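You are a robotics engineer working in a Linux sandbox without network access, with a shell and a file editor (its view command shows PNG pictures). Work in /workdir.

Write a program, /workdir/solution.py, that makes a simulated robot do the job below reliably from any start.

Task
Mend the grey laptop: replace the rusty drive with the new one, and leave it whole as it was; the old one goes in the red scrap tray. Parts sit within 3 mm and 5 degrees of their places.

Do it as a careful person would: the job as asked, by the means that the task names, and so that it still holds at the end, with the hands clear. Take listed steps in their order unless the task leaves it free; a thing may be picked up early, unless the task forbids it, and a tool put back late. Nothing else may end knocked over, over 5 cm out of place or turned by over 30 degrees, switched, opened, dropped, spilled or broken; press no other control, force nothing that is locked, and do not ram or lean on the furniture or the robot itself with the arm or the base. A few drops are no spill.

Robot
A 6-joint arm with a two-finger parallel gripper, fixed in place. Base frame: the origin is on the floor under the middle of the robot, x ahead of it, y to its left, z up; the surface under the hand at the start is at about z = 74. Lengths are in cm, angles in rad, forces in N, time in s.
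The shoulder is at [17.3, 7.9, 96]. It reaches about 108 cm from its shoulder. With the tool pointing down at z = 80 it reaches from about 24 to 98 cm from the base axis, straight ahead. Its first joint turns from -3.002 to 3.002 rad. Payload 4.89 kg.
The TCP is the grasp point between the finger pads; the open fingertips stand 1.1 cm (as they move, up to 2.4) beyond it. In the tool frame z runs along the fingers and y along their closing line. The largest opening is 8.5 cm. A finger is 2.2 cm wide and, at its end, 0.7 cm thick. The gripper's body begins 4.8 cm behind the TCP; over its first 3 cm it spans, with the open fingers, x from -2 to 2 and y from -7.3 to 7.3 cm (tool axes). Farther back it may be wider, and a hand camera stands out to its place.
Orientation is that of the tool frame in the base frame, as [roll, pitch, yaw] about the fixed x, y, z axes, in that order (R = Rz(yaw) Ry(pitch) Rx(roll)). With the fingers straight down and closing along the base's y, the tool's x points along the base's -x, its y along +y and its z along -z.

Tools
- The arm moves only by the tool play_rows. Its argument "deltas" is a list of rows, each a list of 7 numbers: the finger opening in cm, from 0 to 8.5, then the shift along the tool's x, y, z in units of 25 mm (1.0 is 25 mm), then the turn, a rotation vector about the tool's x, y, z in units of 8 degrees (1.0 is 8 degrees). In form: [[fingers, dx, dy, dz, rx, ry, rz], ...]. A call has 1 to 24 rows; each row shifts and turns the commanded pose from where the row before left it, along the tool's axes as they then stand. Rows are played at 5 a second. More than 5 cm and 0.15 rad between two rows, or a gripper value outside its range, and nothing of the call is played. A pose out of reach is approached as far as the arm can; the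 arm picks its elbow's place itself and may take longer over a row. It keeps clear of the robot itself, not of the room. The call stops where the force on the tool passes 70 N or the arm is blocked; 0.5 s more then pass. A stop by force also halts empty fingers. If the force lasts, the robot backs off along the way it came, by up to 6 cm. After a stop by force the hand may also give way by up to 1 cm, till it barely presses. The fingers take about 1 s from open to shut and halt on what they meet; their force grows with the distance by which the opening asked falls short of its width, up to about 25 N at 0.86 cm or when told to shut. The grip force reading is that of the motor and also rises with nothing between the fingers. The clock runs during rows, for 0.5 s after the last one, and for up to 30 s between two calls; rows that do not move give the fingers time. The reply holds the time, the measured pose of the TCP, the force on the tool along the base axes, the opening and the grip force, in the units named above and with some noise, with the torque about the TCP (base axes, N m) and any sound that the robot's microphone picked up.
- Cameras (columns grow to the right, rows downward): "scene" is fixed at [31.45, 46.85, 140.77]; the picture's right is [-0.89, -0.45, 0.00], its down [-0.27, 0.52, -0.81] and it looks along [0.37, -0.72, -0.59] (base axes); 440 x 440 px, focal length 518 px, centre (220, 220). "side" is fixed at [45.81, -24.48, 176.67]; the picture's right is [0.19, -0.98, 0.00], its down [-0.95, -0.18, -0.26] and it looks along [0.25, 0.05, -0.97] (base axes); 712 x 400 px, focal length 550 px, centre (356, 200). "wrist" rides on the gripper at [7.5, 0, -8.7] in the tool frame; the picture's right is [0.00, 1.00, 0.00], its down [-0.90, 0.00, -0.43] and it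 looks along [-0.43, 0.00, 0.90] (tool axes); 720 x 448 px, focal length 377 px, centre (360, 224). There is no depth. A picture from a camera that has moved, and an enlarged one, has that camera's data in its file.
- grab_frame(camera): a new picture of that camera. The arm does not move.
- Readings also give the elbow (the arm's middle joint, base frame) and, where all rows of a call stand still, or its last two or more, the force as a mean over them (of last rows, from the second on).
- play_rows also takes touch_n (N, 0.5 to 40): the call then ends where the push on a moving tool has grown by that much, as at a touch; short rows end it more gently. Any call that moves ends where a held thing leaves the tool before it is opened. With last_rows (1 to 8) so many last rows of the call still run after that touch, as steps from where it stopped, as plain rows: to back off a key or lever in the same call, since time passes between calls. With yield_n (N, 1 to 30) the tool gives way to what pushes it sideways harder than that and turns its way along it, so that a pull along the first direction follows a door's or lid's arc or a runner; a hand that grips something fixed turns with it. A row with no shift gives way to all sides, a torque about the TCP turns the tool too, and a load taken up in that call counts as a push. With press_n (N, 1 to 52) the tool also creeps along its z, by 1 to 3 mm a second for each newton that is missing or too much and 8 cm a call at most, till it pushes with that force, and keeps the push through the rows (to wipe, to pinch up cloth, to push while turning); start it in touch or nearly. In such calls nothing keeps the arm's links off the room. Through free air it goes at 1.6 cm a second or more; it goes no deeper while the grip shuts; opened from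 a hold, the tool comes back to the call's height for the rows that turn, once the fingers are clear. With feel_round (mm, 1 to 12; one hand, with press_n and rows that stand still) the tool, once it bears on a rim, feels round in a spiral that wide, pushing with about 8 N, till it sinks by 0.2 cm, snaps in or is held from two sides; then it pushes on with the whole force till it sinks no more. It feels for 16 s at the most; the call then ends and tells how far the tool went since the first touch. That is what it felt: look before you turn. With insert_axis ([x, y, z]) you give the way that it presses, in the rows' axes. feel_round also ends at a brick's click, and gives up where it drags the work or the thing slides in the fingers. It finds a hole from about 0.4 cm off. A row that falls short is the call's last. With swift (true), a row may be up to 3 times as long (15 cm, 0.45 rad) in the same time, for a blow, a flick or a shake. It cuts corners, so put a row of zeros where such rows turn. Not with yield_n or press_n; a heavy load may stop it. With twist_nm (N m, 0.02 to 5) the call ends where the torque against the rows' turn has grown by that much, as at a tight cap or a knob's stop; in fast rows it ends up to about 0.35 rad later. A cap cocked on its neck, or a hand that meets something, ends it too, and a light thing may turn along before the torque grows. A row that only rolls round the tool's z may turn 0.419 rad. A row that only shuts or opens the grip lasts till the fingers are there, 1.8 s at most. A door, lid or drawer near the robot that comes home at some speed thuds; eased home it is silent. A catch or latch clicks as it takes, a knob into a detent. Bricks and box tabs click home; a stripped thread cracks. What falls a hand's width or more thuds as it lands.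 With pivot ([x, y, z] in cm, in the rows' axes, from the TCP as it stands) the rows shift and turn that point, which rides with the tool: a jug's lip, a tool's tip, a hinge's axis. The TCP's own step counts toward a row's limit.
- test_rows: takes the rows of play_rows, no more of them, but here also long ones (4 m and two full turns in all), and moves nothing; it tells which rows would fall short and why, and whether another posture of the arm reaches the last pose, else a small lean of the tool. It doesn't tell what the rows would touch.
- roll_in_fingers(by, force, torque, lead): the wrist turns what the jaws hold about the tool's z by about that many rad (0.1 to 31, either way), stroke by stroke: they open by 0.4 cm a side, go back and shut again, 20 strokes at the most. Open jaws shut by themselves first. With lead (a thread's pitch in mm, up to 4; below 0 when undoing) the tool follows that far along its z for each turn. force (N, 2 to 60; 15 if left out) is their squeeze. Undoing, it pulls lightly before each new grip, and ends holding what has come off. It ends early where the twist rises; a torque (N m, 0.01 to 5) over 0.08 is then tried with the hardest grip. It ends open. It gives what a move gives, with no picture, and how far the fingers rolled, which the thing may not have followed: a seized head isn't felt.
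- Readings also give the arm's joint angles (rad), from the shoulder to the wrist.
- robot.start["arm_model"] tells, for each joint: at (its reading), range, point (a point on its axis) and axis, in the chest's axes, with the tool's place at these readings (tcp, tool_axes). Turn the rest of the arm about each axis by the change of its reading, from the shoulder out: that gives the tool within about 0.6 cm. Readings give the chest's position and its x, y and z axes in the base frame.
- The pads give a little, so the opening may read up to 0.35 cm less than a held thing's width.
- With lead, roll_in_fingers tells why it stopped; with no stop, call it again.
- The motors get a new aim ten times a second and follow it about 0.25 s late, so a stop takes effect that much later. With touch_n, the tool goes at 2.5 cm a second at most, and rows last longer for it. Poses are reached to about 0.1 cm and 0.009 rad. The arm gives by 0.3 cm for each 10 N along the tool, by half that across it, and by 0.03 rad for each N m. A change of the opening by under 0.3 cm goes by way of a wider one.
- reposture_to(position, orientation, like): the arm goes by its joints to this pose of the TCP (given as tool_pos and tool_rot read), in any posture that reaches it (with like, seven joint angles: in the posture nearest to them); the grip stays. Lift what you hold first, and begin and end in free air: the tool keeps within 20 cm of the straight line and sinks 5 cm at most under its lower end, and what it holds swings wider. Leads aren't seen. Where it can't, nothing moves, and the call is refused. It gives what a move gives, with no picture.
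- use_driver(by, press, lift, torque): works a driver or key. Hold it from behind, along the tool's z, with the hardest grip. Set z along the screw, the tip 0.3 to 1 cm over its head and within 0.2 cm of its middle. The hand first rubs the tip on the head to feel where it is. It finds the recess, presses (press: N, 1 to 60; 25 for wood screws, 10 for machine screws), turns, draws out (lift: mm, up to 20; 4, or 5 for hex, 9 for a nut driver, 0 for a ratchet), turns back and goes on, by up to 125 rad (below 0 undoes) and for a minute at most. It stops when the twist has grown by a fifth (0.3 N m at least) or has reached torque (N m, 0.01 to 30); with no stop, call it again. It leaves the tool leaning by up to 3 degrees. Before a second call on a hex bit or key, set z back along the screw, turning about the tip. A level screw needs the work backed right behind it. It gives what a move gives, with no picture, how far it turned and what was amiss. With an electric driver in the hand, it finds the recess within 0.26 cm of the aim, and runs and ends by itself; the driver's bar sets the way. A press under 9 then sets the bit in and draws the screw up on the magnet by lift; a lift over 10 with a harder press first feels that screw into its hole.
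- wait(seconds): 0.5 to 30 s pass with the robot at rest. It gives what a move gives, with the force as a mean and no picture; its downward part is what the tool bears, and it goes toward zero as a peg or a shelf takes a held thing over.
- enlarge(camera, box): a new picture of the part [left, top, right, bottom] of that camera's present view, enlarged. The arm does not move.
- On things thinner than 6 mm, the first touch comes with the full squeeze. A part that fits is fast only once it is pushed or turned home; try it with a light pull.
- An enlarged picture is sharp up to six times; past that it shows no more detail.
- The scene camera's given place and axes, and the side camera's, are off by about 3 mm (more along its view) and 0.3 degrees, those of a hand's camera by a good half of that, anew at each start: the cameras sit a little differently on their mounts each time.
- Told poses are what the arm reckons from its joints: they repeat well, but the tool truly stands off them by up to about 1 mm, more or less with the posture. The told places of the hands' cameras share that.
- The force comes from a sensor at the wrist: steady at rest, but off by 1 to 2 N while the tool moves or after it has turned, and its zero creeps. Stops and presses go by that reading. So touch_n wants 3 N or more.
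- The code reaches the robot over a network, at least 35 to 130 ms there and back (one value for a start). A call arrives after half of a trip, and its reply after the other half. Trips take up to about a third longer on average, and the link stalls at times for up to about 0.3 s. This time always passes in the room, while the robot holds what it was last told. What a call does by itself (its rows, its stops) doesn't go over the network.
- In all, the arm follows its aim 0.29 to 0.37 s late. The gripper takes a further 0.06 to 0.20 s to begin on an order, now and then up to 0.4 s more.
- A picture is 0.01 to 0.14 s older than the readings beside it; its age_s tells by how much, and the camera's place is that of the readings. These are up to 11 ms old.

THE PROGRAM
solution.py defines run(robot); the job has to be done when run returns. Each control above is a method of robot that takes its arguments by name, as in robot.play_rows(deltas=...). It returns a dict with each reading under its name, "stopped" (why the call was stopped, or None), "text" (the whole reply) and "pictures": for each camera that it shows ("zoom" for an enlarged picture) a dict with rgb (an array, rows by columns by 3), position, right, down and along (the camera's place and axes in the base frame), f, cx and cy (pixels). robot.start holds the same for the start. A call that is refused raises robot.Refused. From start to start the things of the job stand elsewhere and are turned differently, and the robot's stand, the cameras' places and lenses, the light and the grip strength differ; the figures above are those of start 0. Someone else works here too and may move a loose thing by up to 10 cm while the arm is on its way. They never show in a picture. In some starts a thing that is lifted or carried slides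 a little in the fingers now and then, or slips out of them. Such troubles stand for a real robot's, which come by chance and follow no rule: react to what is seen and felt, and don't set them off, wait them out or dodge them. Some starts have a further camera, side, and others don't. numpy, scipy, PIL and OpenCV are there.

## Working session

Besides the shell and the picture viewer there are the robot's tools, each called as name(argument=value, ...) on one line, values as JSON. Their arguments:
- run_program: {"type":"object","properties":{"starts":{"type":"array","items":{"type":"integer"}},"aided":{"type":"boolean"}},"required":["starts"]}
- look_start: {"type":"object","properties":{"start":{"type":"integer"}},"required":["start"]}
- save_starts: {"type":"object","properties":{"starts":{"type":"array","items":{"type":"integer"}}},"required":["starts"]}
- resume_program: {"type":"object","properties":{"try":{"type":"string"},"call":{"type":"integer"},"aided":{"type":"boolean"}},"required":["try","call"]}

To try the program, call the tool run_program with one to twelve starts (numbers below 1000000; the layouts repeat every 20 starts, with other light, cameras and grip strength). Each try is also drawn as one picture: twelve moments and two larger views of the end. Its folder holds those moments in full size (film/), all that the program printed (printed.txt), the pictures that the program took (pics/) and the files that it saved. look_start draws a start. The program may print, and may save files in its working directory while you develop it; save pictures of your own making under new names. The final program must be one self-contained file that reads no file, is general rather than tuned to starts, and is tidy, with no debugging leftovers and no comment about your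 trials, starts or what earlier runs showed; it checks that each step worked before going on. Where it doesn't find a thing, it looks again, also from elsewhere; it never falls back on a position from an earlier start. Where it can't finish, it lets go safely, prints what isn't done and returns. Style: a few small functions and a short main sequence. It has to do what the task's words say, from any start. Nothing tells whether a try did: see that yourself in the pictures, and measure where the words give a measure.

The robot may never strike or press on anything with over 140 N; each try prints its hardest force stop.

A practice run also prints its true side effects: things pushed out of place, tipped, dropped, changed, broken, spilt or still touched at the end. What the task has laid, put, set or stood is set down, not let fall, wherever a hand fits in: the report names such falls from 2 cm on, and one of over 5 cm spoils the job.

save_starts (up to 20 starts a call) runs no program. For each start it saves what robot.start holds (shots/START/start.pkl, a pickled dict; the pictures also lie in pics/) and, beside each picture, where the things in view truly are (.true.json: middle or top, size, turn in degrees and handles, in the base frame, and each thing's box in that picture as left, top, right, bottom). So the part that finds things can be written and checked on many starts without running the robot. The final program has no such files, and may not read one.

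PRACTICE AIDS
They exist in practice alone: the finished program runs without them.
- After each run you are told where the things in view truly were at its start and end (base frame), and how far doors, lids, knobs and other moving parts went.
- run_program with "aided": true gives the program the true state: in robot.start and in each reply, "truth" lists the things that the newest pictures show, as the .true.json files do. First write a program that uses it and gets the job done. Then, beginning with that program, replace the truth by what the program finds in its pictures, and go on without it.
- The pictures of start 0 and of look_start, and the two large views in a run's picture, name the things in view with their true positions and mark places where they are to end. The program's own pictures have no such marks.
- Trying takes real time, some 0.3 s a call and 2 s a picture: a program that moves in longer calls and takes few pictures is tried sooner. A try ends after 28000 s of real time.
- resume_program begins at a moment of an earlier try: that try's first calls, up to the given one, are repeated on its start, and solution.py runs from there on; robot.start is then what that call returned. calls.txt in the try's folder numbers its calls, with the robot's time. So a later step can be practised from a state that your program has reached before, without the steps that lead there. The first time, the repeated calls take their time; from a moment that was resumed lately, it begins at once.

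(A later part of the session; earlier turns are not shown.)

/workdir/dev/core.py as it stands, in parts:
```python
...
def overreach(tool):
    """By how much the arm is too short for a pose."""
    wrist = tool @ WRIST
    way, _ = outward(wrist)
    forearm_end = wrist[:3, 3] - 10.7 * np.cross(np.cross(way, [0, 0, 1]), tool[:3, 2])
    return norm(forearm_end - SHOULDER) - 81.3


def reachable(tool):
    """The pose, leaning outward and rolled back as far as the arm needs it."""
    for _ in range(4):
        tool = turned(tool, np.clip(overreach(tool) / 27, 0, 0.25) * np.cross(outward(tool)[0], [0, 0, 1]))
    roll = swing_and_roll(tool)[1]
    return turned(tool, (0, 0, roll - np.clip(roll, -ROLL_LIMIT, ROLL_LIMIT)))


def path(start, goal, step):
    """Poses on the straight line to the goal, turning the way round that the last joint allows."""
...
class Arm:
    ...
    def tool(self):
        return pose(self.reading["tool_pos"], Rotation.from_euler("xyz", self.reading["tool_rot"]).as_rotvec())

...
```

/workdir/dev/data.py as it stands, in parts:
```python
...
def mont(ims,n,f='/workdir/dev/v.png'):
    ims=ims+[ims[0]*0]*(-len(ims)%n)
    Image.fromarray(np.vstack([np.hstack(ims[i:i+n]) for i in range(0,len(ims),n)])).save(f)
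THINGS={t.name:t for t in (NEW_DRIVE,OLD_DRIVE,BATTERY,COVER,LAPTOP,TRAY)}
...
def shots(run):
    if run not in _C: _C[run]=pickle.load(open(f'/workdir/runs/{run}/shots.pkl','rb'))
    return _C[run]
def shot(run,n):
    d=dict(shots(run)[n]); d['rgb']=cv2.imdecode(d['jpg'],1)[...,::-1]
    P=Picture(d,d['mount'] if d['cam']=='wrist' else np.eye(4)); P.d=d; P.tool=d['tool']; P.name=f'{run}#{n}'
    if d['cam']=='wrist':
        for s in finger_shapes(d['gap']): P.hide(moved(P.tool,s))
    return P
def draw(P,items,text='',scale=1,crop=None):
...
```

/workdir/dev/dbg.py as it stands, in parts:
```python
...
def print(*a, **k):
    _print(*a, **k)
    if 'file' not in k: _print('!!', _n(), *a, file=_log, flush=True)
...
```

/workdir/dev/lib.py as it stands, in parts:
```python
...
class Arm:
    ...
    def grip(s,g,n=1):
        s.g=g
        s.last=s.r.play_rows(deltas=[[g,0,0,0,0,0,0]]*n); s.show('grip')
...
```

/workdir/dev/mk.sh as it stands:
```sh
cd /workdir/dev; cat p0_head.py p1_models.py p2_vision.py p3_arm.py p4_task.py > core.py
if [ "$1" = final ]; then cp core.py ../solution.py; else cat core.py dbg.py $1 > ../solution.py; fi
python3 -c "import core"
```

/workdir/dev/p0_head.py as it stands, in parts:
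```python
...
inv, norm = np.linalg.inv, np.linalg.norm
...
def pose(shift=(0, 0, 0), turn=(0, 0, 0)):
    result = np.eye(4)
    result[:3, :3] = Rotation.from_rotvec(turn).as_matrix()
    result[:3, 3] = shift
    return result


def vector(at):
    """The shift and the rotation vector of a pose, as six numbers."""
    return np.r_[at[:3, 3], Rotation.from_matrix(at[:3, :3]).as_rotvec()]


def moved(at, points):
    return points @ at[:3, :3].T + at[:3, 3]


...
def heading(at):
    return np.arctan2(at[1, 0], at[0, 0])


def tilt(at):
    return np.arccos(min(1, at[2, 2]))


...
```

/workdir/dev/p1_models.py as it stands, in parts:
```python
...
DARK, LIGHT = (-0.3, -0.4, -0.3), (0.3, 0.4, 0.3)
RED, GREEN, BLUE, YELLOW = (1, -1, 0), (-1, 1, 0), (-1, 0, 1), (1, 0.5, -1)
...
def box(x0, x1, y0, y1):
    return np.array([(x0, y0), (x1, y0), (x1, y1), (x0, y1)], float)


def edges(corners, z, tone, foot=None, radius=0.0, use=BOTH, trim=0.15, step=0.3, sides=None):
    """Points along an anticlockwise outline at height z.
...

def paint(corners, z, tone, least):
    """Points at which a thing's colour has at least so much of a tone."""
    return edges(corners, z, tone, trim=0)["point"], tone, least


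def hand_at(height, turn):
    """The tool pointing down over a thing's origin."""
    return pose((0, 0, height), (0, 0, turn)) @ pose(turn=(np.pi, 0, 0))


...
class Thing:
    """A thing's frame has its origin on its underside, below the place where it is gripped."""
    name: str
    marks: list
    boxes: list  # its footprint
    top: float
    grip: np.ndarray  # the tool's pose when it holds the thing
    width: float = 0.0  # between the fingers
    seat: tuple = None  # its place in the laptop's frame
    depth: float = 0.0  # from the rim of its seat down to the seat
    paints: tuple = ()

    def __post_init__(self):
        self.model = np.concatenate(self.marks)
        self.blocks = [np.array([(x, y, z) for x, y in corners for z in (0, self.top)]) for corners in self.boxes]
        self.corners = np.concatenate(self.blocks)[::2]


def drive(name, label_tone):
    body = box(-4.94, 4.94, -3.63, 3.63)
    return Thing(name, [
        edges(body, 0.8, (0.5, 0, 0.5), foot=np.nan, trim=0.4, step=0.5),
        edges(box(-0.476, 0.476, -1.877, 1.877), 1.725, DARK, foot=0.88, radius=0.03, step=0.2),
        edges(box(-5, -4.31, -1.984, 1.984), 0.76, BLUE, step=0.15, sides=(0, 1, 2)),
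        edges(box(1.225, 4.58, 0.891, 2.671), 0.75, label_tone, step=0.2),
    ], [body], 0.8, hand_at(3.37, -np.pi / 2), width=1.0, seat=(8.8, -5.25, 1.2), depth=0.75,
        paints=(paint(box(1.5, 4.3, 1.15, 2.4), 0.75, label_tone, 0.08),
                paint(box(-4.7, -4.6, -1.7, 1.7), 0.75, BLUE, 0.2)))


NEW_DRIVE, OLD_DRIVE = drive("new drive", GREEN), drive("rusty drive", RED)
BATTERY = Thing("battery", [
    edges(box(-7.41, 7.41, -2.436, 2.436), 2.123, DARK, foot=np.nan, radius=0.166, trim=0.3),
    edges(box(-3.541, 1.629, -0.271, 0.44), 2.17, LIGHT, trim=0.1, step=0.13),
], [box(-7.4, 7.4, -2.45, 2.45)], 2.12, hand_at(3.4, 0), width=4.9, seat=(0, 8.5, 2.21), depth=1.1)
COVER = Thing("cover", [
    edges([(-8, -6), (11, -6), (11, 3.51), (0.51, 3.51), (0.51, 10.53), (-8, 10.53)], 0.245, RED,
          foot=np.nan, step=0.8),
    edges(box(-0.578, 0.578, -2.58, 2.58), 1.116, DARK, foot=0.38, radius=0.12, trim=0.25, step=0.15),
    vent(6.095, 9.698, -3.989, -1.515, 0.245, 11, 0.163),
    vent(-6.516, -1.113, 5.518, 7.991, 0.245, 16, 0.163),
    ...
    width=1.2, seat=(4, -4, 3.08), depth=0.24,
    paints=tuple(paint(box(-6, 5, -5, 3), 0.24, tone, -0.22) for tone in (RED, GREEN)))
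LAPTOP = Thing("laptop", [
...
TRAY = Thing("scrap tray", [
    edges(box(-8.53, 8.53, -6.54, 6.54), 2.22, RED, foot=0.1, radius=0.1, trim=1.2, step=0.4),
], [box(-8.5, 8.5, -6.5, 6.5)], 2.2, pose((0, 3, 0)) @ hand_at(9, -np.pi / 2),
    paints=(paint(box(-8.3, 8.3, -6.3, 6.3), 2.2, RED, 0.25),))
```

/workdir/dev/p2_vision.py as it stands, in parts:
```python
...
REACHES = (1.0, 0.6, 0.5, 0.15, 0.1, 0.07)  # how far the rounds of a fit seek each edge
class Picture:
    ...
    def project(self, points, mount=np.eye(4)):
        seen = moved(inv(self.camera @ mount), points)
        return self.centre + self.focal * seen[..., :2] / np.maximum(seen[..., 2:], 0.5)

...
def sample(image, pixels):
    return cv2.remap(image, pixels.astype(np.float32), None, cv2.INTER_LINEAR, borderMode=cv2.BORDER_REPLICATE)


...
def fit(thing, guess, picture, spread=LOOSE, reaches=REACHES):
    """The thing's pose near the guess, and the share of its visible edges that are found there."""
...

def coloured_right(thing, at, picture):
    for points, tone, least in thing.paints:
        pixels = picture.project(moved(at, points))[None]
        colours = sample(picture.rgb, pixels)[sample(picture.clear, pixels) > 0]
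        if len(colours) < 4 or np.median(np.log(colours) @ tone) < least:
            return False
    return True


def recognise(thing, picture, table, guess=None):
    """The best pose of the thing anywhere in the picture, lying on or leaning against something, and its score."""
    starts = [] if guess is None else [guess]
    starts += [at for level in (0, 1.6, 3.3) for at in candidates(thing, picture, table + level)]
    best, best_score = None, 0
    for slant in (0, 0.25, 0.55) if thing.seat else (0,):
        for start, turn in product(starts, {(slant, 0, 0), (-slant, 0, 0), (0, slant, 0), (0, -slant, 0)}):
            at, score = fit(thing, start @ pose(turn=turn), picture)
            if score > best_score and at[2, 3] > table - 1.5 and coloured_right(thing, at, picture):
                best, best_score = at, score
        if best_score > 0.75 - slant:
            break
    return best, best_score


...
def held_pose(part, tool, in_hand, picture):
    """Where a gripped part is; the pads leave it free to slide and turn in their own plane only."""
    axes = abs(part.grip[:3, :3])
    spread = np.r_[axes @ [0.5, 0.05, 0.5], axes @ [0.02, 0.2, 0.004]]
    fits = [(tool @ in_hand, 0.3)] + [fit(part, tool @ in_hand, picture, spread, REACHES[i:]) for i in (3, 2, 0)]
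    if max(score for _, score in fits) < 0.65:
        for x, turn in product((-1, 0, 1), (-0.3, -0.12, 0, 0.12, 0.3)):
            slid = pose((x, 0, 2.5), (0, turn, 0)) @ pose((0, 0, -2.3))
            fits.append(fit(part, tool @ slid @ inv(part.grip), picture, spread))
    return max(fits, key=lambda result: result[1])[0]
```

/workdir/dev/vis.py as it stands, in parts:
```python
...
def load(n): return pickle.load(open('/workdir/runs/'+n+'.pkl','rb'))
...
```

```bash
cd /workdir/dev; cat > a.py <<'EOF'
from data import *
def f(T): return ' '.join('%5.1f'%v for v in vector(T)*[10,10,10,1e3,1e3,1e3])
def g(T): return None if T is None else '%s h%.1f t%.1f' % (T[:3, 3].round(2), np.degrees(heading(T)), np.degrees(tilt(T)))
for r,ns in (('008_start2',(58,60,90,93,100,102,104,108,113,117,168)),('008_start3',(22,25,61,64,74,309))):
    for n in ns:
        P=shot(r,n); th=THINGS[P.d['load']]; at=held_pose(th,P.tool,inv(th.grip),P)
        print(r,n,th.name,f(th.grip@inv(P.tool)@at),'%.2f'%fit(th,at,P,np.ones(6)*1e-4,(0.07,))[1])
for r,ns in (('008_start2',(72,80,100,104,129,131)),('008_start3',(82,88,90,206))):
    for n in ns:
        P=shot(r,n)
        for th in (NEW_DRIVE,OLD_DRIVE,TRAY,COVER,BATTERY):
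            at,sc=recognise(th,P,74); print(r,n,th.name,'%.2f'%sc,g(at))
for r in (92,93.2,95,100,105):
    T=pose((6+r,0,76.2))@hand_at(3.4,0.5); R=reachable(T); print(r,overreach(T),overreach(R),np.pi-tilt(R),np.pi-tilt(reachable(R)))
EOF
python3 a.py
```

```text
008_start2 58 rusty drive  -0.2  -0.1  -0.9  16.9  -0.3  -0.1 0.80
008_start2 60 rusty drive   0.1  -0.0  -0.8  18.2  -2.0  -0.6 0.80
008_start2 90 rusty drive   0.1   2.9  -4.2  71.5 -15.0  -2.1 0.54
008_start2 93 rusty drive   0.2   0.2  -0.3  23.7 -10.8  -0.4 0.81
008_start2 100 rusty drive   0.1   1.8  -4.8  58.4  -0.8  -0.5 0.70
008_start2 102 rusty drive   1.4   0.6  -5.9  64.4  -5.1  -0.9 0.78
008_start2 104 rusty drive   0.3   3.1  -6.7 127.2  -5.5  -1.5 0.76
008_start2 108 rusty drive   0.3   3.2  -7.1 127.3  -3.2  -1.0 0.78
008_start2 113 rusty drive  -0.0   3.3  -7.0 136.2  15.5   0.5 0.76
008_start2 117 rusty drive  -0.4   3.5  -7.2 133.8  17.0   0.3 0.75
008_start2 168 cover   0.2  -0.2  -4.2 -22.6   3.3   0.8 0.71
008_start3 22 battery  -0.0  -0.8  -1.3 -33.9   2.1  -3.4 0.73
008_start3 25 battery   0.6  -0.7  -0.8 -39.8   0.4  -4.2 0.73
008_start3 61 rusty drive  -0.0   3.4  -4.2  44.1   1.0  -0.1 0.55
008_start3 64 rusty drive   0.0   3.1  -4.4  47.2  -1.2  -0.9 0.53
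008_start3 74 rusty drive   1.4   0.3  -0.6   6.2   2.5  -2.7 0.78
008_start3 309 new drive  -0.4  -2.3   3.7 -40.6   8.3   0.1 0.47
008_start2 72 new drive 0.87 [ 58.86 -42.97  73.95] h-70.7 t0.4
008_start2 72 rusty drive 0.00 None
008_start2 72 scrap tray 0.00 None
008_start2 72 cover 0.31 [ 63.35 -14.31  75.21] h178.7 t2.1
008_start2 72 battery 0.24 [ 52.54 -19.54  75.95] h84.2 t14.1
008_start2 80 new drive 0.91 [ 57.55 -41.03  75.39] h-69.8 t2.4
008_start2 80 rusty drive 0.95 [61.97 12.74 74.98] h-46.6 t1.6
008_start2 80 scrap tray 0.83 [73.62 15.83 72.61] h-89.9 t1.2
008_start2 80 cover 0.51 [ 64.58 -21.73  73.61] h-95.3 t16.2
008_start2 80 battery 0.52 [ 67.78 -55.05  77.22] h-67.8 t13.2
008_start2 100 new drive 0.00 None
008_start2 100 rusty drive 0.00 None
008_start2 100 scrap tray 0.00 None
008_start2 100 cover 0.42 [58.06 -8.91 73.29] h-92.8 t14.1
008_start2 100 battery 0.76 [ 67.48 -16.75  74.39] h-75.6 t33.0
008_start2 104 new drive 0.00 None
008_start2 104 rusty drive 0.25 [ 57.26 -57.23  75.36] h90.4 t18.1
008_start2 104 scrap tray 0.00 None
008_start2 104 cover 0.60 [ 49.79 -60.08  74.01] h-93.0 t1.5
008_start2 104 battery 0.71 [ 66.49 -19.47  75.83] h-98.2 t14.2
008_start2 129 new drive 0.00 None
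008_start2 129 rusty drive 0.92 [72.71 16.14 74.04] h-89.6 t2.1
008_start2 129 scrap tray 0.92 [73.02 16.02 73.27] h-89.6 t1.7
008_start2 129 cover 0.48 [ 49.47 -59.19  74.34] h-89.6 t9.8
008_start2 129 battery 0.64 [101.12 -19.22  75.94] h154.6 t5.0
008_start2 131 new drive 0.00 None
008_start2 131 rusty drive 0.76 [72.53 15.99 74.35] h-89.5 t1.0
008_start2 131 scrap tray 0.86 [72.6  16.01 73.92] h-90.2 t0.9
008_start2 131 cover 0.24 [72.25  7.19 73.08] h-90.4 t10.3
008_start2 131 battery 0.51 [69.47 10.96 76.04] h2.6 t36.1
008_start3 82 new drive 0.00 None
008_start3 82 rusty drive 0.73 [82.5   5.73 73.79] h-94.9 t15.9
008_start3 82 scrap tray 0.72 [82.97  6.28 73.24] h-89.2 t3.2
008_start3 82 cover 0.95 [62.55 19.73 74.2 ] h-102.1 t1.0
008_start3 82 battery 0.80 [ 66.89 -19.27  75.64] h-101.7 t2.2
008_start3 88 new drive 0.00 None
008_start3 88 rusty drive 0.82 [81.8   5.45 74.66] h-90.5 t0.6
008_start3 88 scrap tray 0.47 [42.28 24.39 74.66] h-90.3 t1.1
008_start3 88 cover 0.96 [62.27 18.97 73.92] h-102.3 t0.4
008_start3 88 battery 0.46 [75.38  7.09 74.98] h93.2 t45.1
008_start3 90 new drive 0.00 None
008_start3 90 rusty drive 0.86 [81.99  5.72 74.43] h-90.4 t0.5
008_start3 90 scrap tray 0.77 [82.38  5.94 74.05] h-90.3 t1.3
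008_start3 90 cover 0.28 [87.12 -2.48 73.71] h89.9 t0.6
008_start3 90 battery 0.29 [83.33 -6.1  77.5 ] h-10.2 t13.2
008_start3 206 new drive 0.26 [59.64 -3.66 77.75] h-17.5 t16.0
008_start3 206 rusty drive 0.90 [60.41 -3.64 74.02] h-103.0 t0.8
008_start3 206 scrap tray 0.00 None
008_start3 206 cover 0.17 [56.86 -1.41 75.53] h-19.0 t19.3
008_start3 206 battery 0.57 [ 64.31 -17.97  76.67] h-99.9 t7.2
92 0.35445486928438186 -0.010750105865824366 0.01312795812165568 0.01312795812165568
93.2 1.5493210593786415 -0.03382158933162316 0.057382261458469586 0.057382261458469586
95 3.3418927009551282 -0.024342836387958755 0.1237738037390792 0.1237738037390792
100 8.322820754537744 0.005018843545272489 0.3241664592638869 0.32438633774837644
105 13.305760923952192 0.18443600376708957 0.5683889773127886 0.5795203644324718
```

```bash
cd /workdir/dev; cat > t3.py <<'EOF'
from data import *
import time,os,core
rng=np.random.default_rng(0)
def spread_of(part):
    axes = abs(part.grip[:3, :3]); return np.r_[axes @ [0.5, 0.1, 0.5], axes @ [0.02, 0.2, 0.004]]
def perturb(s=1): return pose((0,0,2.3))@pose(rng.uniform(-1,1,3)*[0.5*s,0.15,0.5*s],(0,rng.uniform(-.15,.15)*s,0))@pose((0,0,-2.3))
sets=(('008_start2',(20,22,40,42,58,90,100,104,108,147,149,166,168,192)),('008_start3',(22,41,61,64,74,309,312,333,353)),('008_start0',[n for n,d in shots('008_start0').items() if d['load'] and d['cam']=='wrist']))
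if not os.path.exists('held.pkl'):
    T={}
    for r,ns in sets:
        for n in ns:
            P=shot(r,n); th=THINGS[P.d['load']]
            T[r,n]=max([fit(th,P.tool@perturb(k%3/2)@P.d['in_hand'] if k%2 else P.tool@perturb(k%3/2)@inv(th.grip),P,spread_of(th),REACHES[k%4:]) for k in range(48)],key=lambda r:r[1]); print(r,n,th.name,T[r,n][1])
    pickle.dump(T,open('held.pkl','wb'))
T=pickle.load(open('held.pkl','rb')); PS={k:shot(*k) for k in T}
if __name__=='__main__':
  for sched in (REACHES,REACHES[2:],(0.3,0.3,0.2,0.15,0.1,0.07),(1,0.6,0.5,0.3,0.3,0.15,0.1,0.07),(0.6,0.3,0.3,0.3,0.2,0.15,0.1,0.07)):
    for s in (0.1,1):
        res={}; t0=time.time()
        for k,(at,sc) in T.items():
            P=PS[k]; th=THINGS[P.d['load']]
            for i in range(6):
                a,c=fit(th,P.tool@perturb(s)@inv(P.tool)@at,P,spread_of(th),sched)
                res.setdefault(th.name,[]).append(norm(moved(a,th.corners)-moved(at,th.corners),axis=1).max()<0.12)
        print(sched,s,{k:round(np.mean(v),2) for k,v in res.items()},'%.0fs'%(time.time()-t0))
EOF
python3 t3.py
```

```text
008_start2 20 battery 0.7272727272727273
008_start2 22 battery 0.7272727272727273
008_start2 40 cover 0.735632183908046
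008_start2 42 cover 0.9230769230769231
008_start2 58 rusty drive 0.7966101694915254
008_start2 90 rusty drive 0.8214285714285714
008_start2 100 rusty drive 0.7213114754098361
008_start2 104 rusty drive 0.7777777777777778
008_start2 108 rusty drive 0.78125
008_start2 147 new drive 0.8888888888888888
008_start2 149 new drive 0.8448275862068966
008_start2 166 cover 0.9230769230769231
008_start2 168 cover 0.717391304347826
008_start2 192 battery 0.88
008_start3 22 battery 0.7272727272727273
008_start3 41 cover 0.7613636363636364
008_start3 61 rusty drive 0.8305084745762712
008_start3 64 rusty drive 0.8
008_start3 74 rusty drive 0.7903225806451613
008_start3 309 new drive 0.8387096774193549
008_start3 312 new drive 0.8813559322033898
008_start3 333 cover 0.7634408602150538
008_start3 353 battery 0.7272727272727273
008_start0 20 battery 0.875
008_start0 22 battery 0.75
008_start0 40 cover 0.7411764705882353
008_start0 42 cover 0.925
008_start0 58 rusty drive 0.7833333333333333
008_start0 60 rusty drive 0.8
008_start0 84 new drive 0.8833333333333333
008_start0 86 new drive 0.85
008_start0 105 cover 0.925
008_start0 107 cover 0.7241379310344828
008_start0 125 battery 0.88
008_start0 127 battery 0.6
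(1.0, 0.6, 0.5, 0.15, 0.1, 0.07) 0.1 {'battery': np.float64(1.0), 'cover': np.float64(1.0), 'rusty drive': np.float64(1.0), 'new drive': np.float64(1.0)} 4s
(1.0, 0.6, 0.5, 0.15, 0.1, 0.07) 1 {'battery': np.float64(1.0), 'cover': np.float64(0.98), 'rusty drive': np.float64(0.98), 'new drive': np.float64(1.0)} 4s
(0.5, 0.15, 0.1, 0.07) 0.1 {'battery': np.float64(1.0), 'cover': np.float64(1.0), 'rusty drive': np.float64(0.98), 'new drive': np.float64(1.0)} 3s
(0.5, 0.15, 0.1, 0.07) 1 {'battery': np.float64(0.96), 'cover': np.float64(0.7), 'rusty drive': np.float64(0.87), 'new drive': np.float64(0.97)} 3s
(0.3, 0.3, 0.2, 0.15, 0.1, 0.07) 0.1 {'battery': np.float64(1.0), 'cover': np.float64(1.0), 'rusty drive': np.float64(0.9), 'new drive': np.float64(1.0)} 3s
(0.3, 0.3, 0.2, 0.15, 0.1, 0.07) 1 {'battery': np.float64(0.72), 'cover': np.float64(0.38), 'rusty drive': np.float64(0.6), 'new drive': np.float64(0.64)} 3s
(1, 0.6, 0.5, 0.3, 0.3, 0.15, 0.1, 0.07) 0.1 {'battery': np.float64(1.0), 'cover': np.float64(1.0), 'rusty drive': np.float64(0.88), 'new drive': np.float64(1.0)} 6s
(1, 0.6, 0.5, 0.3, 0.3, 0.15, 0.1, 0.07) 1 {'battery': np.float64(1.0), 'cover': np.float64(1.0), 'rusty drive': np.float64(0.93), 'new drive': np.float64(1.0)} 6s
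(0.6, 0.3, 0.3, 0.3, 0.2, 0.15, 0.1, 0.07) 0.1 {'battery': np.float64(1.0), 'cover': np.float64(1.0), 'rusty drive': np.float64(0.93), 'new drive': np.float64(1.0)} 5s
(0.6, 0.3, 0.3, 0.3, 0.2, 0.15, 0.1, 0.07) 1 {'battery': np.float64(1.0), 'cover': np.float64(0.97), 'rusty drive': np.float64(0.8), 'new drive': np.float64(0.97)} 5s
```

```bash
cd /workdir/dev; python3 - <<'EOF'
def sub(f,a,b):
    s=open(f).read(); assert s.count(a)==1,(f,a,s.count(a)); open(f,'w').write(s.replace(a,b))
sub('p2_vision.py','[0.5, 0.05, 0.5], axes @ [0.02, 0.2, 0.004]','[0.5, 0.2, 0.5], axes @ [0.02, 0.2, 0.006]')
sub('p2_vision.py','for i in (3, 2, 0)]','for i in (0, 3)]')
EOF
cat > ed.py <<'EOF'
def sub(f,a,b):
    s=open(f).read(); assert s.count(a)==1,(f,a,s.count(a)); open(f,'w').write(s.replace(a,b))
def between(f,a,b,new):
    s=open(f).read(); i=s.index(a); j=s.index(b,i) if b else len(s); open(f,'w').write(s[:i]+new+s[j:])
EOF
bash mk.sh; cat > a.py <<'EOF'
from data import *
def f(T): return ' '.join('%5.1f'%v for v in vector(T)*[10,10,10,1e3,1e3,1e3])
T=pickle.load(open('held.pkl','rb'))
for (r,n),(a,s) in T.items():
        P=shot(r,n); th=THINGS[P.d['load']]; at=held_pose(th,P.tool,inv(th.grip),P)
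        print(r,n,th.name,f(th.grip@inv(P.tool)@at),'%.2f %.2f'%(fit(th,at,P,np.ones(6)*1e-4,(0.07,))[1],s))
ims=[]
for r,n,th in (('008_start2',100,BATTERY),('008_start2',104,BATTERY),('008_start2',131,BATTERY),('008_start3',206,BATTERY),('008_start2',80,COVER),('008_start2',129,BATTERY)):
    P=shot(r,n); at,sc=recognise(th,P,74); ims.append(draw(P,[(th,at)],'%.2f'%sc))
mont(ims,2)
EOF
python3 a.py
```

```text
008_start2 20 battery  -0.4   1.4  -0.2   3.8  -6.4  -0.7 0.73 0.73
008_start2 22 battery  -0.2   1.7  -0.4   3.8  -6.3  -1.0 0.73 0.73
008_start2 40 cover  -0.3  -0.7  -0.0   2.0   2.6   0.6 0.74 0.74
008_start2 42 cover   0.0  -0.9  -0.0   0.1  -1.1   1.2 0.92 0.92
008_start2 58 rusty drive  -0.2  -0.0  -0.9  17.4  -1.1  -0.3 0.80 0.80
008_start2 90 rusty drive   1.6   0.0  -0.3  21.3  -9.8   1.2 0.82 0.82
008_start2 100 rusty drive   0.2   1.8  -4.8  57.6  -1.5  -0.7 0.70 0.72
008_start2 104 rusty drive   0.3   3.1  -6.7 126.6  -6.1  -2.2 0.76 0.78
008_start2 108 rusty drive   0.3   3.2  -7.1 126.8  -4.0  -1.8 0.76 0.78
008_start2 147 new drive   0.5   0.3  -0.4   6.4   2.9  -0.9 0.88 0.89
008_start2 149 new drive  -0.1   0.5  -0.5   8.3   2.8  -1.0 0.81 0.84
008_start2 166 cover  -0.1   0.1  -0.9   2.3  -1.1   1.0 0.92 0.92
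008_start2 168 cover   0.3  -0.2  -4.3 -21.6   3.4   1.0 0.72 0.72
008_start2 192 battery   0.0   1.2  -1.6   0.1   1.9   0.6 0.88 0.88
008_start3 22 battery   0.2  -1.0  -1.0 -44.8  -0.7  -4.1 0.73 0.73
008_start3 41 cover   1.3   0.0  -0.6  -0.9  -1.0  -2.4 0.76 0.76
008_start3 61 rusty drive   1.5   0.7  -0.4   4.1   2.7  -1.4 0.80 0.83
008_start3 64 rusty drive   1.5   0.3  -0.4   7.1  -0.6  -3.7 0.80 0.80
008_start3 74 rusty drive   1.4   0.3  -0.6   5.9   2.8  -3.8 0.79 0.79
008_start3 309 new drive  -1.9   0.7  -0.2   5.3   4.0  -4.2 0.85 0.84
008_start3 312 new drive   1.3   0.5  -0.4   1.9   5.1  -4.4 0.86 0.88
008_start3 333 cover   1.5  -0.0  -0.1  -1.1   3.3  -3.8 0.75 0.76
008_start3 353 battery   0.2  -0.5  -1.7   3.8  -2.1  -3.9 0.73 0.73
008_start0 20 battery   0.0  -0.8  -0.1   9.1  -7.8  -3.0 0.88 0.88
008_start0 22 battery  -0.1  -0.8  -0.2   6.1  -4.0  -2.6 0.73 0.75
008_start0 40 cover   0.9   0.2   0.1   3.6  -0.3  -1.9 0.73 0.74
008_start0 42 cover   0.7   0.0  -0.1   3.1  -1.7  -1.6 0.92 0.93
008_start0 58 rusty drive   0.5   0.1  -0.4  13.0  -6.0   0.4 0.78 0.78
008_start0 60 rusty drive   0.6  -0.2  -0.4  10.5  -5.3  -1.0 0.80 0.80
008_start0 84 new drive   0.1   0.3  -0.8   4.4  -1.4  -0.7 0.85 0.88
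008_start0 86 new drive   0.6   0.7  -0.8   4.4  -2.1  -0.9 0.83 0.85
008_start0 105 cover   1.1   0.2  -0.9   2.6  -2.5   1.0 0.93 0.93
008_start0 107 cover   0.8   0.0  -0.6   1.8  -1.4  -0.4 0.69 0.72
008_start0 125 battery  -0.3  -0.9  -0.9   3.4  -2.5   2.4 0.88 0.88
008_start0 127 battery  -0.5  -0.6  -1.3   2.6  -2.4   2.7 0.60 0.60
```

View /workdir/dev/v.png

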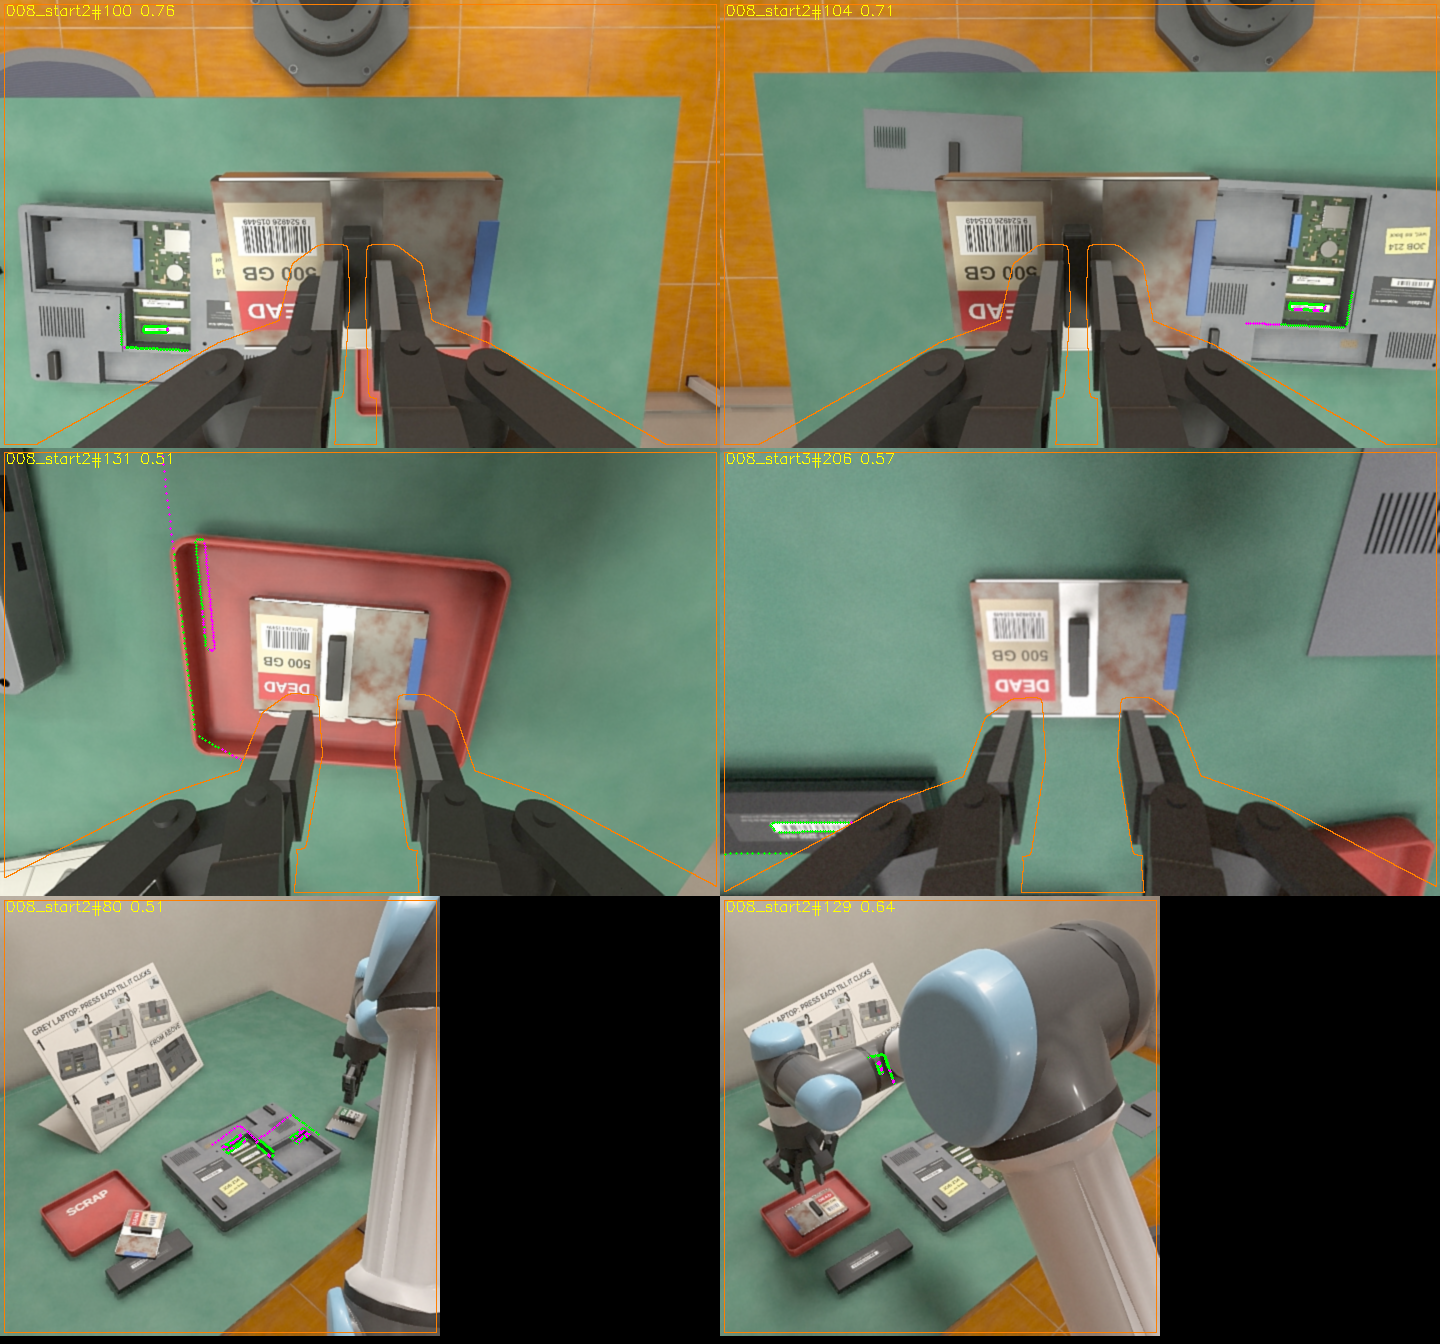

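```bash
cd /workdir/dev; python3 - <<'EOF'
from ed import *
f='p1_models.py'
between(f,'def paint(','def hand_at(','''def patch(x0, x1, y0, y1, z):
    return edges(box(x0, x1, y0, y1), z, DARK, trim=0)["point"]


''')
sub(f,"    paints: tuple = ()\n","    paints: tuple = ()  # (tone, least amount, patch) and perhaps a second patch to measure against\n")
between(f,"        paints=(paint(box(1.5","\n\nNEW_DRIVE","""        paints=((label_tone, 0.08, patch(1.5, 4.3, 1.15, 2.4, 0.75)), (BLUE, 0.2, patch(-4.7, -4.6, -1.7, 1.7, 0.75))))
""")
sub(f,"2.123, DARK, foot=np.nan,","2.123, DARK, foot=0.1,")
sub(f,"seat=(0, 8.5, 2.21), depth=1.1)","""seat=(0, 8.5, 2.21), depth=1.1,
    paints=((LIGHT, 0.4, patch(-3.2, 1.3, 0, 0.2, 2.17), patch(-6.5, 6.5, -1.8, 1.8, 2.12)),
            *[(tone, -0.2, patch(-6.5, 6.5, -1.8, 1.8, 2.12)) for tone in (RED, GREEN)]))""")
sub(f,"paints=tuple(paint(box(-6, 5, -5, 3), 0.24, tone, -0.22) for tone in (RED, GREEN)))","""paints=((DARK, 0.2, patch(-0.2, 0.2, -2, 2, 1.1), patch(-3, 3, -4, 3, 0.24)),
            *[(tone, -0.22, patch(-6, 5, -5, 3, 0.24)) for tone in (RED, GREEN)]))""")
sub(f,"paints=(paint(box(-8.3, 8.3, -6.3, 6.3), 2.2, RED, 0.25),))","paints=((RED, 0.25, patch(-8.3, 8.3, -6.3, 6.3, 2.2)),))")
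f='p2_vision.py'
between(f,'def coloured_right(','def recognise(','''def coloured_right(thing, at, picture):
    def amount(tone, points):
        pixels = picture.project(moved(at, points))[None]
        colours = sample(picture.rgb, pixels)[sample(picture.clear, pixels) > 0]
        return np.median(np.log(colours) @ tone) if len(colours) > 3 else np.nan

    return all(amount(tone, points) - sum(amount(tone, ground) for ground in others) > least
               for tone, least, points, *others in thing.paints)


''')
EOF
bash mk.sh; cat > a.py <<'EOF'
from data import *
def f(T): return ' '.join('%5.1f'%v for v in vector(T)*[10,10,10,1e3,1e3,1e3])
def g(T): return None if T is None else '%s h%.1f t%.1f' % (T[:3, 3].round(2), np.degrees(heading(T)), np.degrees(tilt(T)))
def amounts(thing,at,picture):
    def amount(tone, points):
        pixels = picture.project(moved(at, points))[None]
        colours = sample(picture.rgb, pixels)[sample(picture.clear, pixels) > 0]
        return np.median(np.log(colours) @ tone) if len(colours) > 3 else np.nan
    return np.round([amount(tone, points) - sum(amount(tone, ground) for ground in others) for tone, least, points, *others in thing.paints],2)
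for r,ns in (('008_start2',(58,90,93,100,102)),('008_start3',(61,309,312))):
    for n in ns:
        P=shot(r,n); print(r,n,f(inv(P.tool)@P.camera@inv(P.d['mount'])))
for r,ns in (('008_start2',(1,14,34,47,72,80,100,104,129,131,160,182,184,200)),('008_start3',(1,16,35,48,82,88,90,206,325,343,345))):
    for n in ns:
        P=shot(r,n)
        for th in (COVER,BATTERY):
            at,sc=recognise(th,P,74); print(r,n,P.d['cam'],th.name,'%.2f'%sc,g(at),amounts(th,at,P) if sc else '')
EOF
python3 a.py; sed -n 1,12p ../runs/008_start3/calls.txt | cut -c1-300; cat ../runs/008_start3/pics/003_wrist.json
```

```text
008_start2 58  73.9   0.5 -87.3 -349.3 -350.7 1542.6
008_start2 90  73.8  -1.1 -87.5 -346.6 -349.9 1541.5
008_start2 93  74.1   0.0 -87.3 -350.7 -351.5 1541.0
008_start2 100  73.5   0.2 -87.7 -349.0 -350.5 1541.5
008_start2 102  74.8  -1.4 -87.2 -347.2 -348.9 1542.2
008_start3 61  75.1  -1.4 -87.5 -348.4 -348.8 1544.3
008_start3 309  75.1   1.6 -87.6 -348.9 -348.3 1544.7
008_start3 312  75.3  -1.3 -87.3 -347.8 -349.3 1545.3
008_start2 1 scene cover 0.68 [ 60.29 -21.32  74.99] h-92.4 t2.0 [ 0.8   0.01 -0.01]
008_start2 1 scene battery 0.82 [ 72.3  -17.28  75.34] h-90.8 t2.7 [ 1.2   0.02 -0.02]
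008_start2 14 wrist cover 0.73 [ 58.98 -19.8   77.02] h-93.0 t0.2 [ 0.74 -0.    0.  ]
008_start2 14 wrist battery 0.82 [ 71.67 -16.52  76.22] h-93.1 t0.4 [ 0.87  0.   -0.  ]
008_start2 34 wrist cover 0.70 [ 58.98 -19.81  77.05] h-93.0 t0.2 [ 0.21 -0.01  0.01]
008_start2 34 wrist battery 0.47 [65.07 -2.38 72.89] h94.2 t26.7 [ 0.63 -0.01  0.01]
008_start2 47 scene cover 0.53 [ 58.57 -25.88  74.1 ] h80.1 t8.5 [ 0.99  0.04 -0.04]
008_start2 47 scene battery 0.67 [ 57.92 -21.31  77.63] h89.2 t10.0 [ 0.65  0.05 -0.05]
008_start2 72 wrist cover 0.31 [ 63.35 -14.31  75.21] h178.7 t2.1 [ 0.3  -0.03  0.03]
008_start2 72 wrist battery 0.13 [ 52.73 -18.33  76.67] h-100.9 t29.9 [ 0.44 -0.02  0.02]
008_start2 80 scene cover 0.51 [ 64.58 -21.73  73.61] h-95.3 t16.2 [ 1.24  0.01 -0.01]
008_start2 80 scene battery 0.60 [ 68.26 -57.49  76.02] h-62.2 t16.6 [ 1.28  0.05 -0.05]
008_start2 100 wrist cover 0.41 [ 64.01 -21.42  73.92] h-90.7 t14.2 [ 1.14 -0.02  0.02]
008_start2 100 wrist battery 0.53 [ 66.45 -15.6   76.23] h-81.0 t32.8 [ 1.06 -0.05  0.05]
008_start2 104 wrist cover 0.60 [ 49.79 -60.08  74.01] h-93.0 t1.5 [ 0.76 -0.02  0.02]
008_start2 104 wrist battery 0.67 [ 66.88 -18.91  75.04] h-98.2 t14.9 [ 1.03 -0.04  0.04]
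008_start2 129 scene cover 0.48 [ 49.47 -59.19  74.34] h-89.6 t9.8 [ 0.83  0.01 -0.01]
008_start2 129 scene battery 0.46 [ 99.43 -18.56  77.46] h158.3 t10.2 [ 0.41  0.1  -0.1 ]
008_start2 131 wrist cover 0.24 [72.25  7.19 73.08] h-90.4 t10.3 [ 1.09  0.05 -0.05]
008_start2 131 wrist battery 0.43 [68.98 11.64 78.87] h0.3 t34.2 [ 0.45  0.08 -0.08]
008_start2 160 wrist cover 0.94 [ 49.72 -60.03  73.99] h-92.8 t0.2 [ 0.49 -0.01  0.01]
008_start2 160 wrist battery 0.00 None 
008_start2 182 wrist cover 0.67 [ 58.97 -19.8   77.1 ] h-93.2 t0.2 [ 0.22 -0.01  0.01]
008_start2 182 wrist battery 0.42 [64.98 -3.33 73.64] h85.2 t4.4 [ 0.41 -0.01  0.01]
008_start2 184 wrist cover 0.24 [65.01 13.36 76.15] h178.3 t13.0 [ 0.45  0.05 -0.05]
008_start2 184 wrist battery 0.92 [56.45 14.52 73.98] h-93.2 t0.6 [ 0.85  0.   -0.  ]
008_start2 200 wrist cover 0.87 [ 58.99 -19.81  77.03] h-93.1 t0.4 [ 0.76 -0.    0.  ]
008_start2 200 wrist battery 0.82 [ 71.69 -16.53  76.22] h-93.2 t0.2 [ 0.93  0.   -0.  ]
008_start3 1 scene cover 0.68 [ 83.49 -28.22  74.73] h-103.1 t0.9 [ 0.73 -0.02  0.02]
008_start3 1 scene battery 0.75 [ 97.03 -27.49  73.41] h-102.6 t16.4 [ 0.81 -0.01  0.01]
008_start3 16 wrist cover 0.77 [ 82.4  -27.23  77.2 ] h-102.1 t0.6 [ 0.77  0.01 -0.01]
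008_start3 16 wrist battery 0.90 [ 95.41 -25.98  76.34] h-102.2 t0.7 [ 0.99  0.01 -0.01]
008_start3 35 wrist cover 0.71 [ 82.29 -27.24  77.21] h-102.2 t0.3 [ 0.45  0.01 -0.01]
008_start3 35 wrist battery 0.50 [ 90.69 -11.02  73.38] h86.4 t36.3 [ 0.56  0.   -0.  ]
008_start3 48 scene cover 0.61 [ 87.05 -29.18  73.56] h-101.6 t15.5 [ 0.84 -0.01  0.01]
008_start3 48 scene battery 0.92 [ 67.36 -20.98  73.49] h-101.9 t4.6 [ 1.24 -0.04  0.04]
008_start3 82 scene cover 0.95 [62.55 19.73 74.2 ] h-102.1 t1.0 [ 0.3  -0.01  0.01]
008_start3 82 scene battery 0.87 [ 66.86 -18.95  76.32] h-100.8 t5.0 [ 1.21 -0.04  0.04]
008_start3 88 wrist cover 0.96 [62.27 18.97 73.92] h-102.3 t0.4 [ 0.74  0.01 -0.01]
008_start3 88 wrist battery 0.00 None 
008_start3 90 wrist cover 0.28 [87.12 -2.48 73.71] h89.9 t0.6 [ 1.03 -0.1   0.1 ]
008_start3 90 wrist battery 0.33 [ 85.95 -10.22  73.14] h-17.8 t9.5 [ 0.66 -0.01  0.01]
008_start3 206 wrist cover 0.15 [60.62 -3.97 73.11] h73.6 t34.2 [ 0.4   0.03 -0.03]
008_start3 206 wrist battery 0.62 [ 64.74 -18.7   76.18] h-91.1 t10.2 [ 1.27  0.02 -0.02]
008_start3 325 wrist cover 0.94 [62.18 19.08 74.09] h-102.3 t0.0 [ 0.54  0.01 -0.01]
008_start3 325 wrist battery 0.00 None 
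008_start3 343 wrist cover 0.67 [ 82.   -27.09  77.22] h-102.8 t0.5 [ 0.41  0.01 -0.01]
008_start3 343 wrist battery 0.44 [ 86.69 -16.9   78.11] h-110.5 t13.1 [ 0.43  0.01 -0.01]
008_start3 345 wrist cover 0.29 [ 64.87 -20.38  75.9 ] h168.3 t38.8 [ 0.72  0.01 -0.01]
008_start3 345 wrist battery 0.92 [ 66.83 -21.39  74.06] h-102.3 t0.3 [ 1.03  0.02 -0.02]
1 0.1 s grab_frame
2 4.9 s play_rows
3 5.0 s grab_frame
4 7.0 s play_rows
5 7.1 s grab_frame
6 10.9 s play_rows
7 11.0 s grab_frame
8 13.5 s play_rows
9 13.6 s grab_frame
10 17.9 s play_rows
11 18.0 s grab_frame
12 18.2 s grab_frame
{"position": [76.21, -21.17, 102.54], "right": [0.2067, 0.9784, -0.0022], "down": [0.8823, -0.1854, 0.4325], "along": [0.4227, -0.0914, -0.9016], "f": 377.3, "cx": 360.0, "cy": 224.0, "age_s": 0.022}
```

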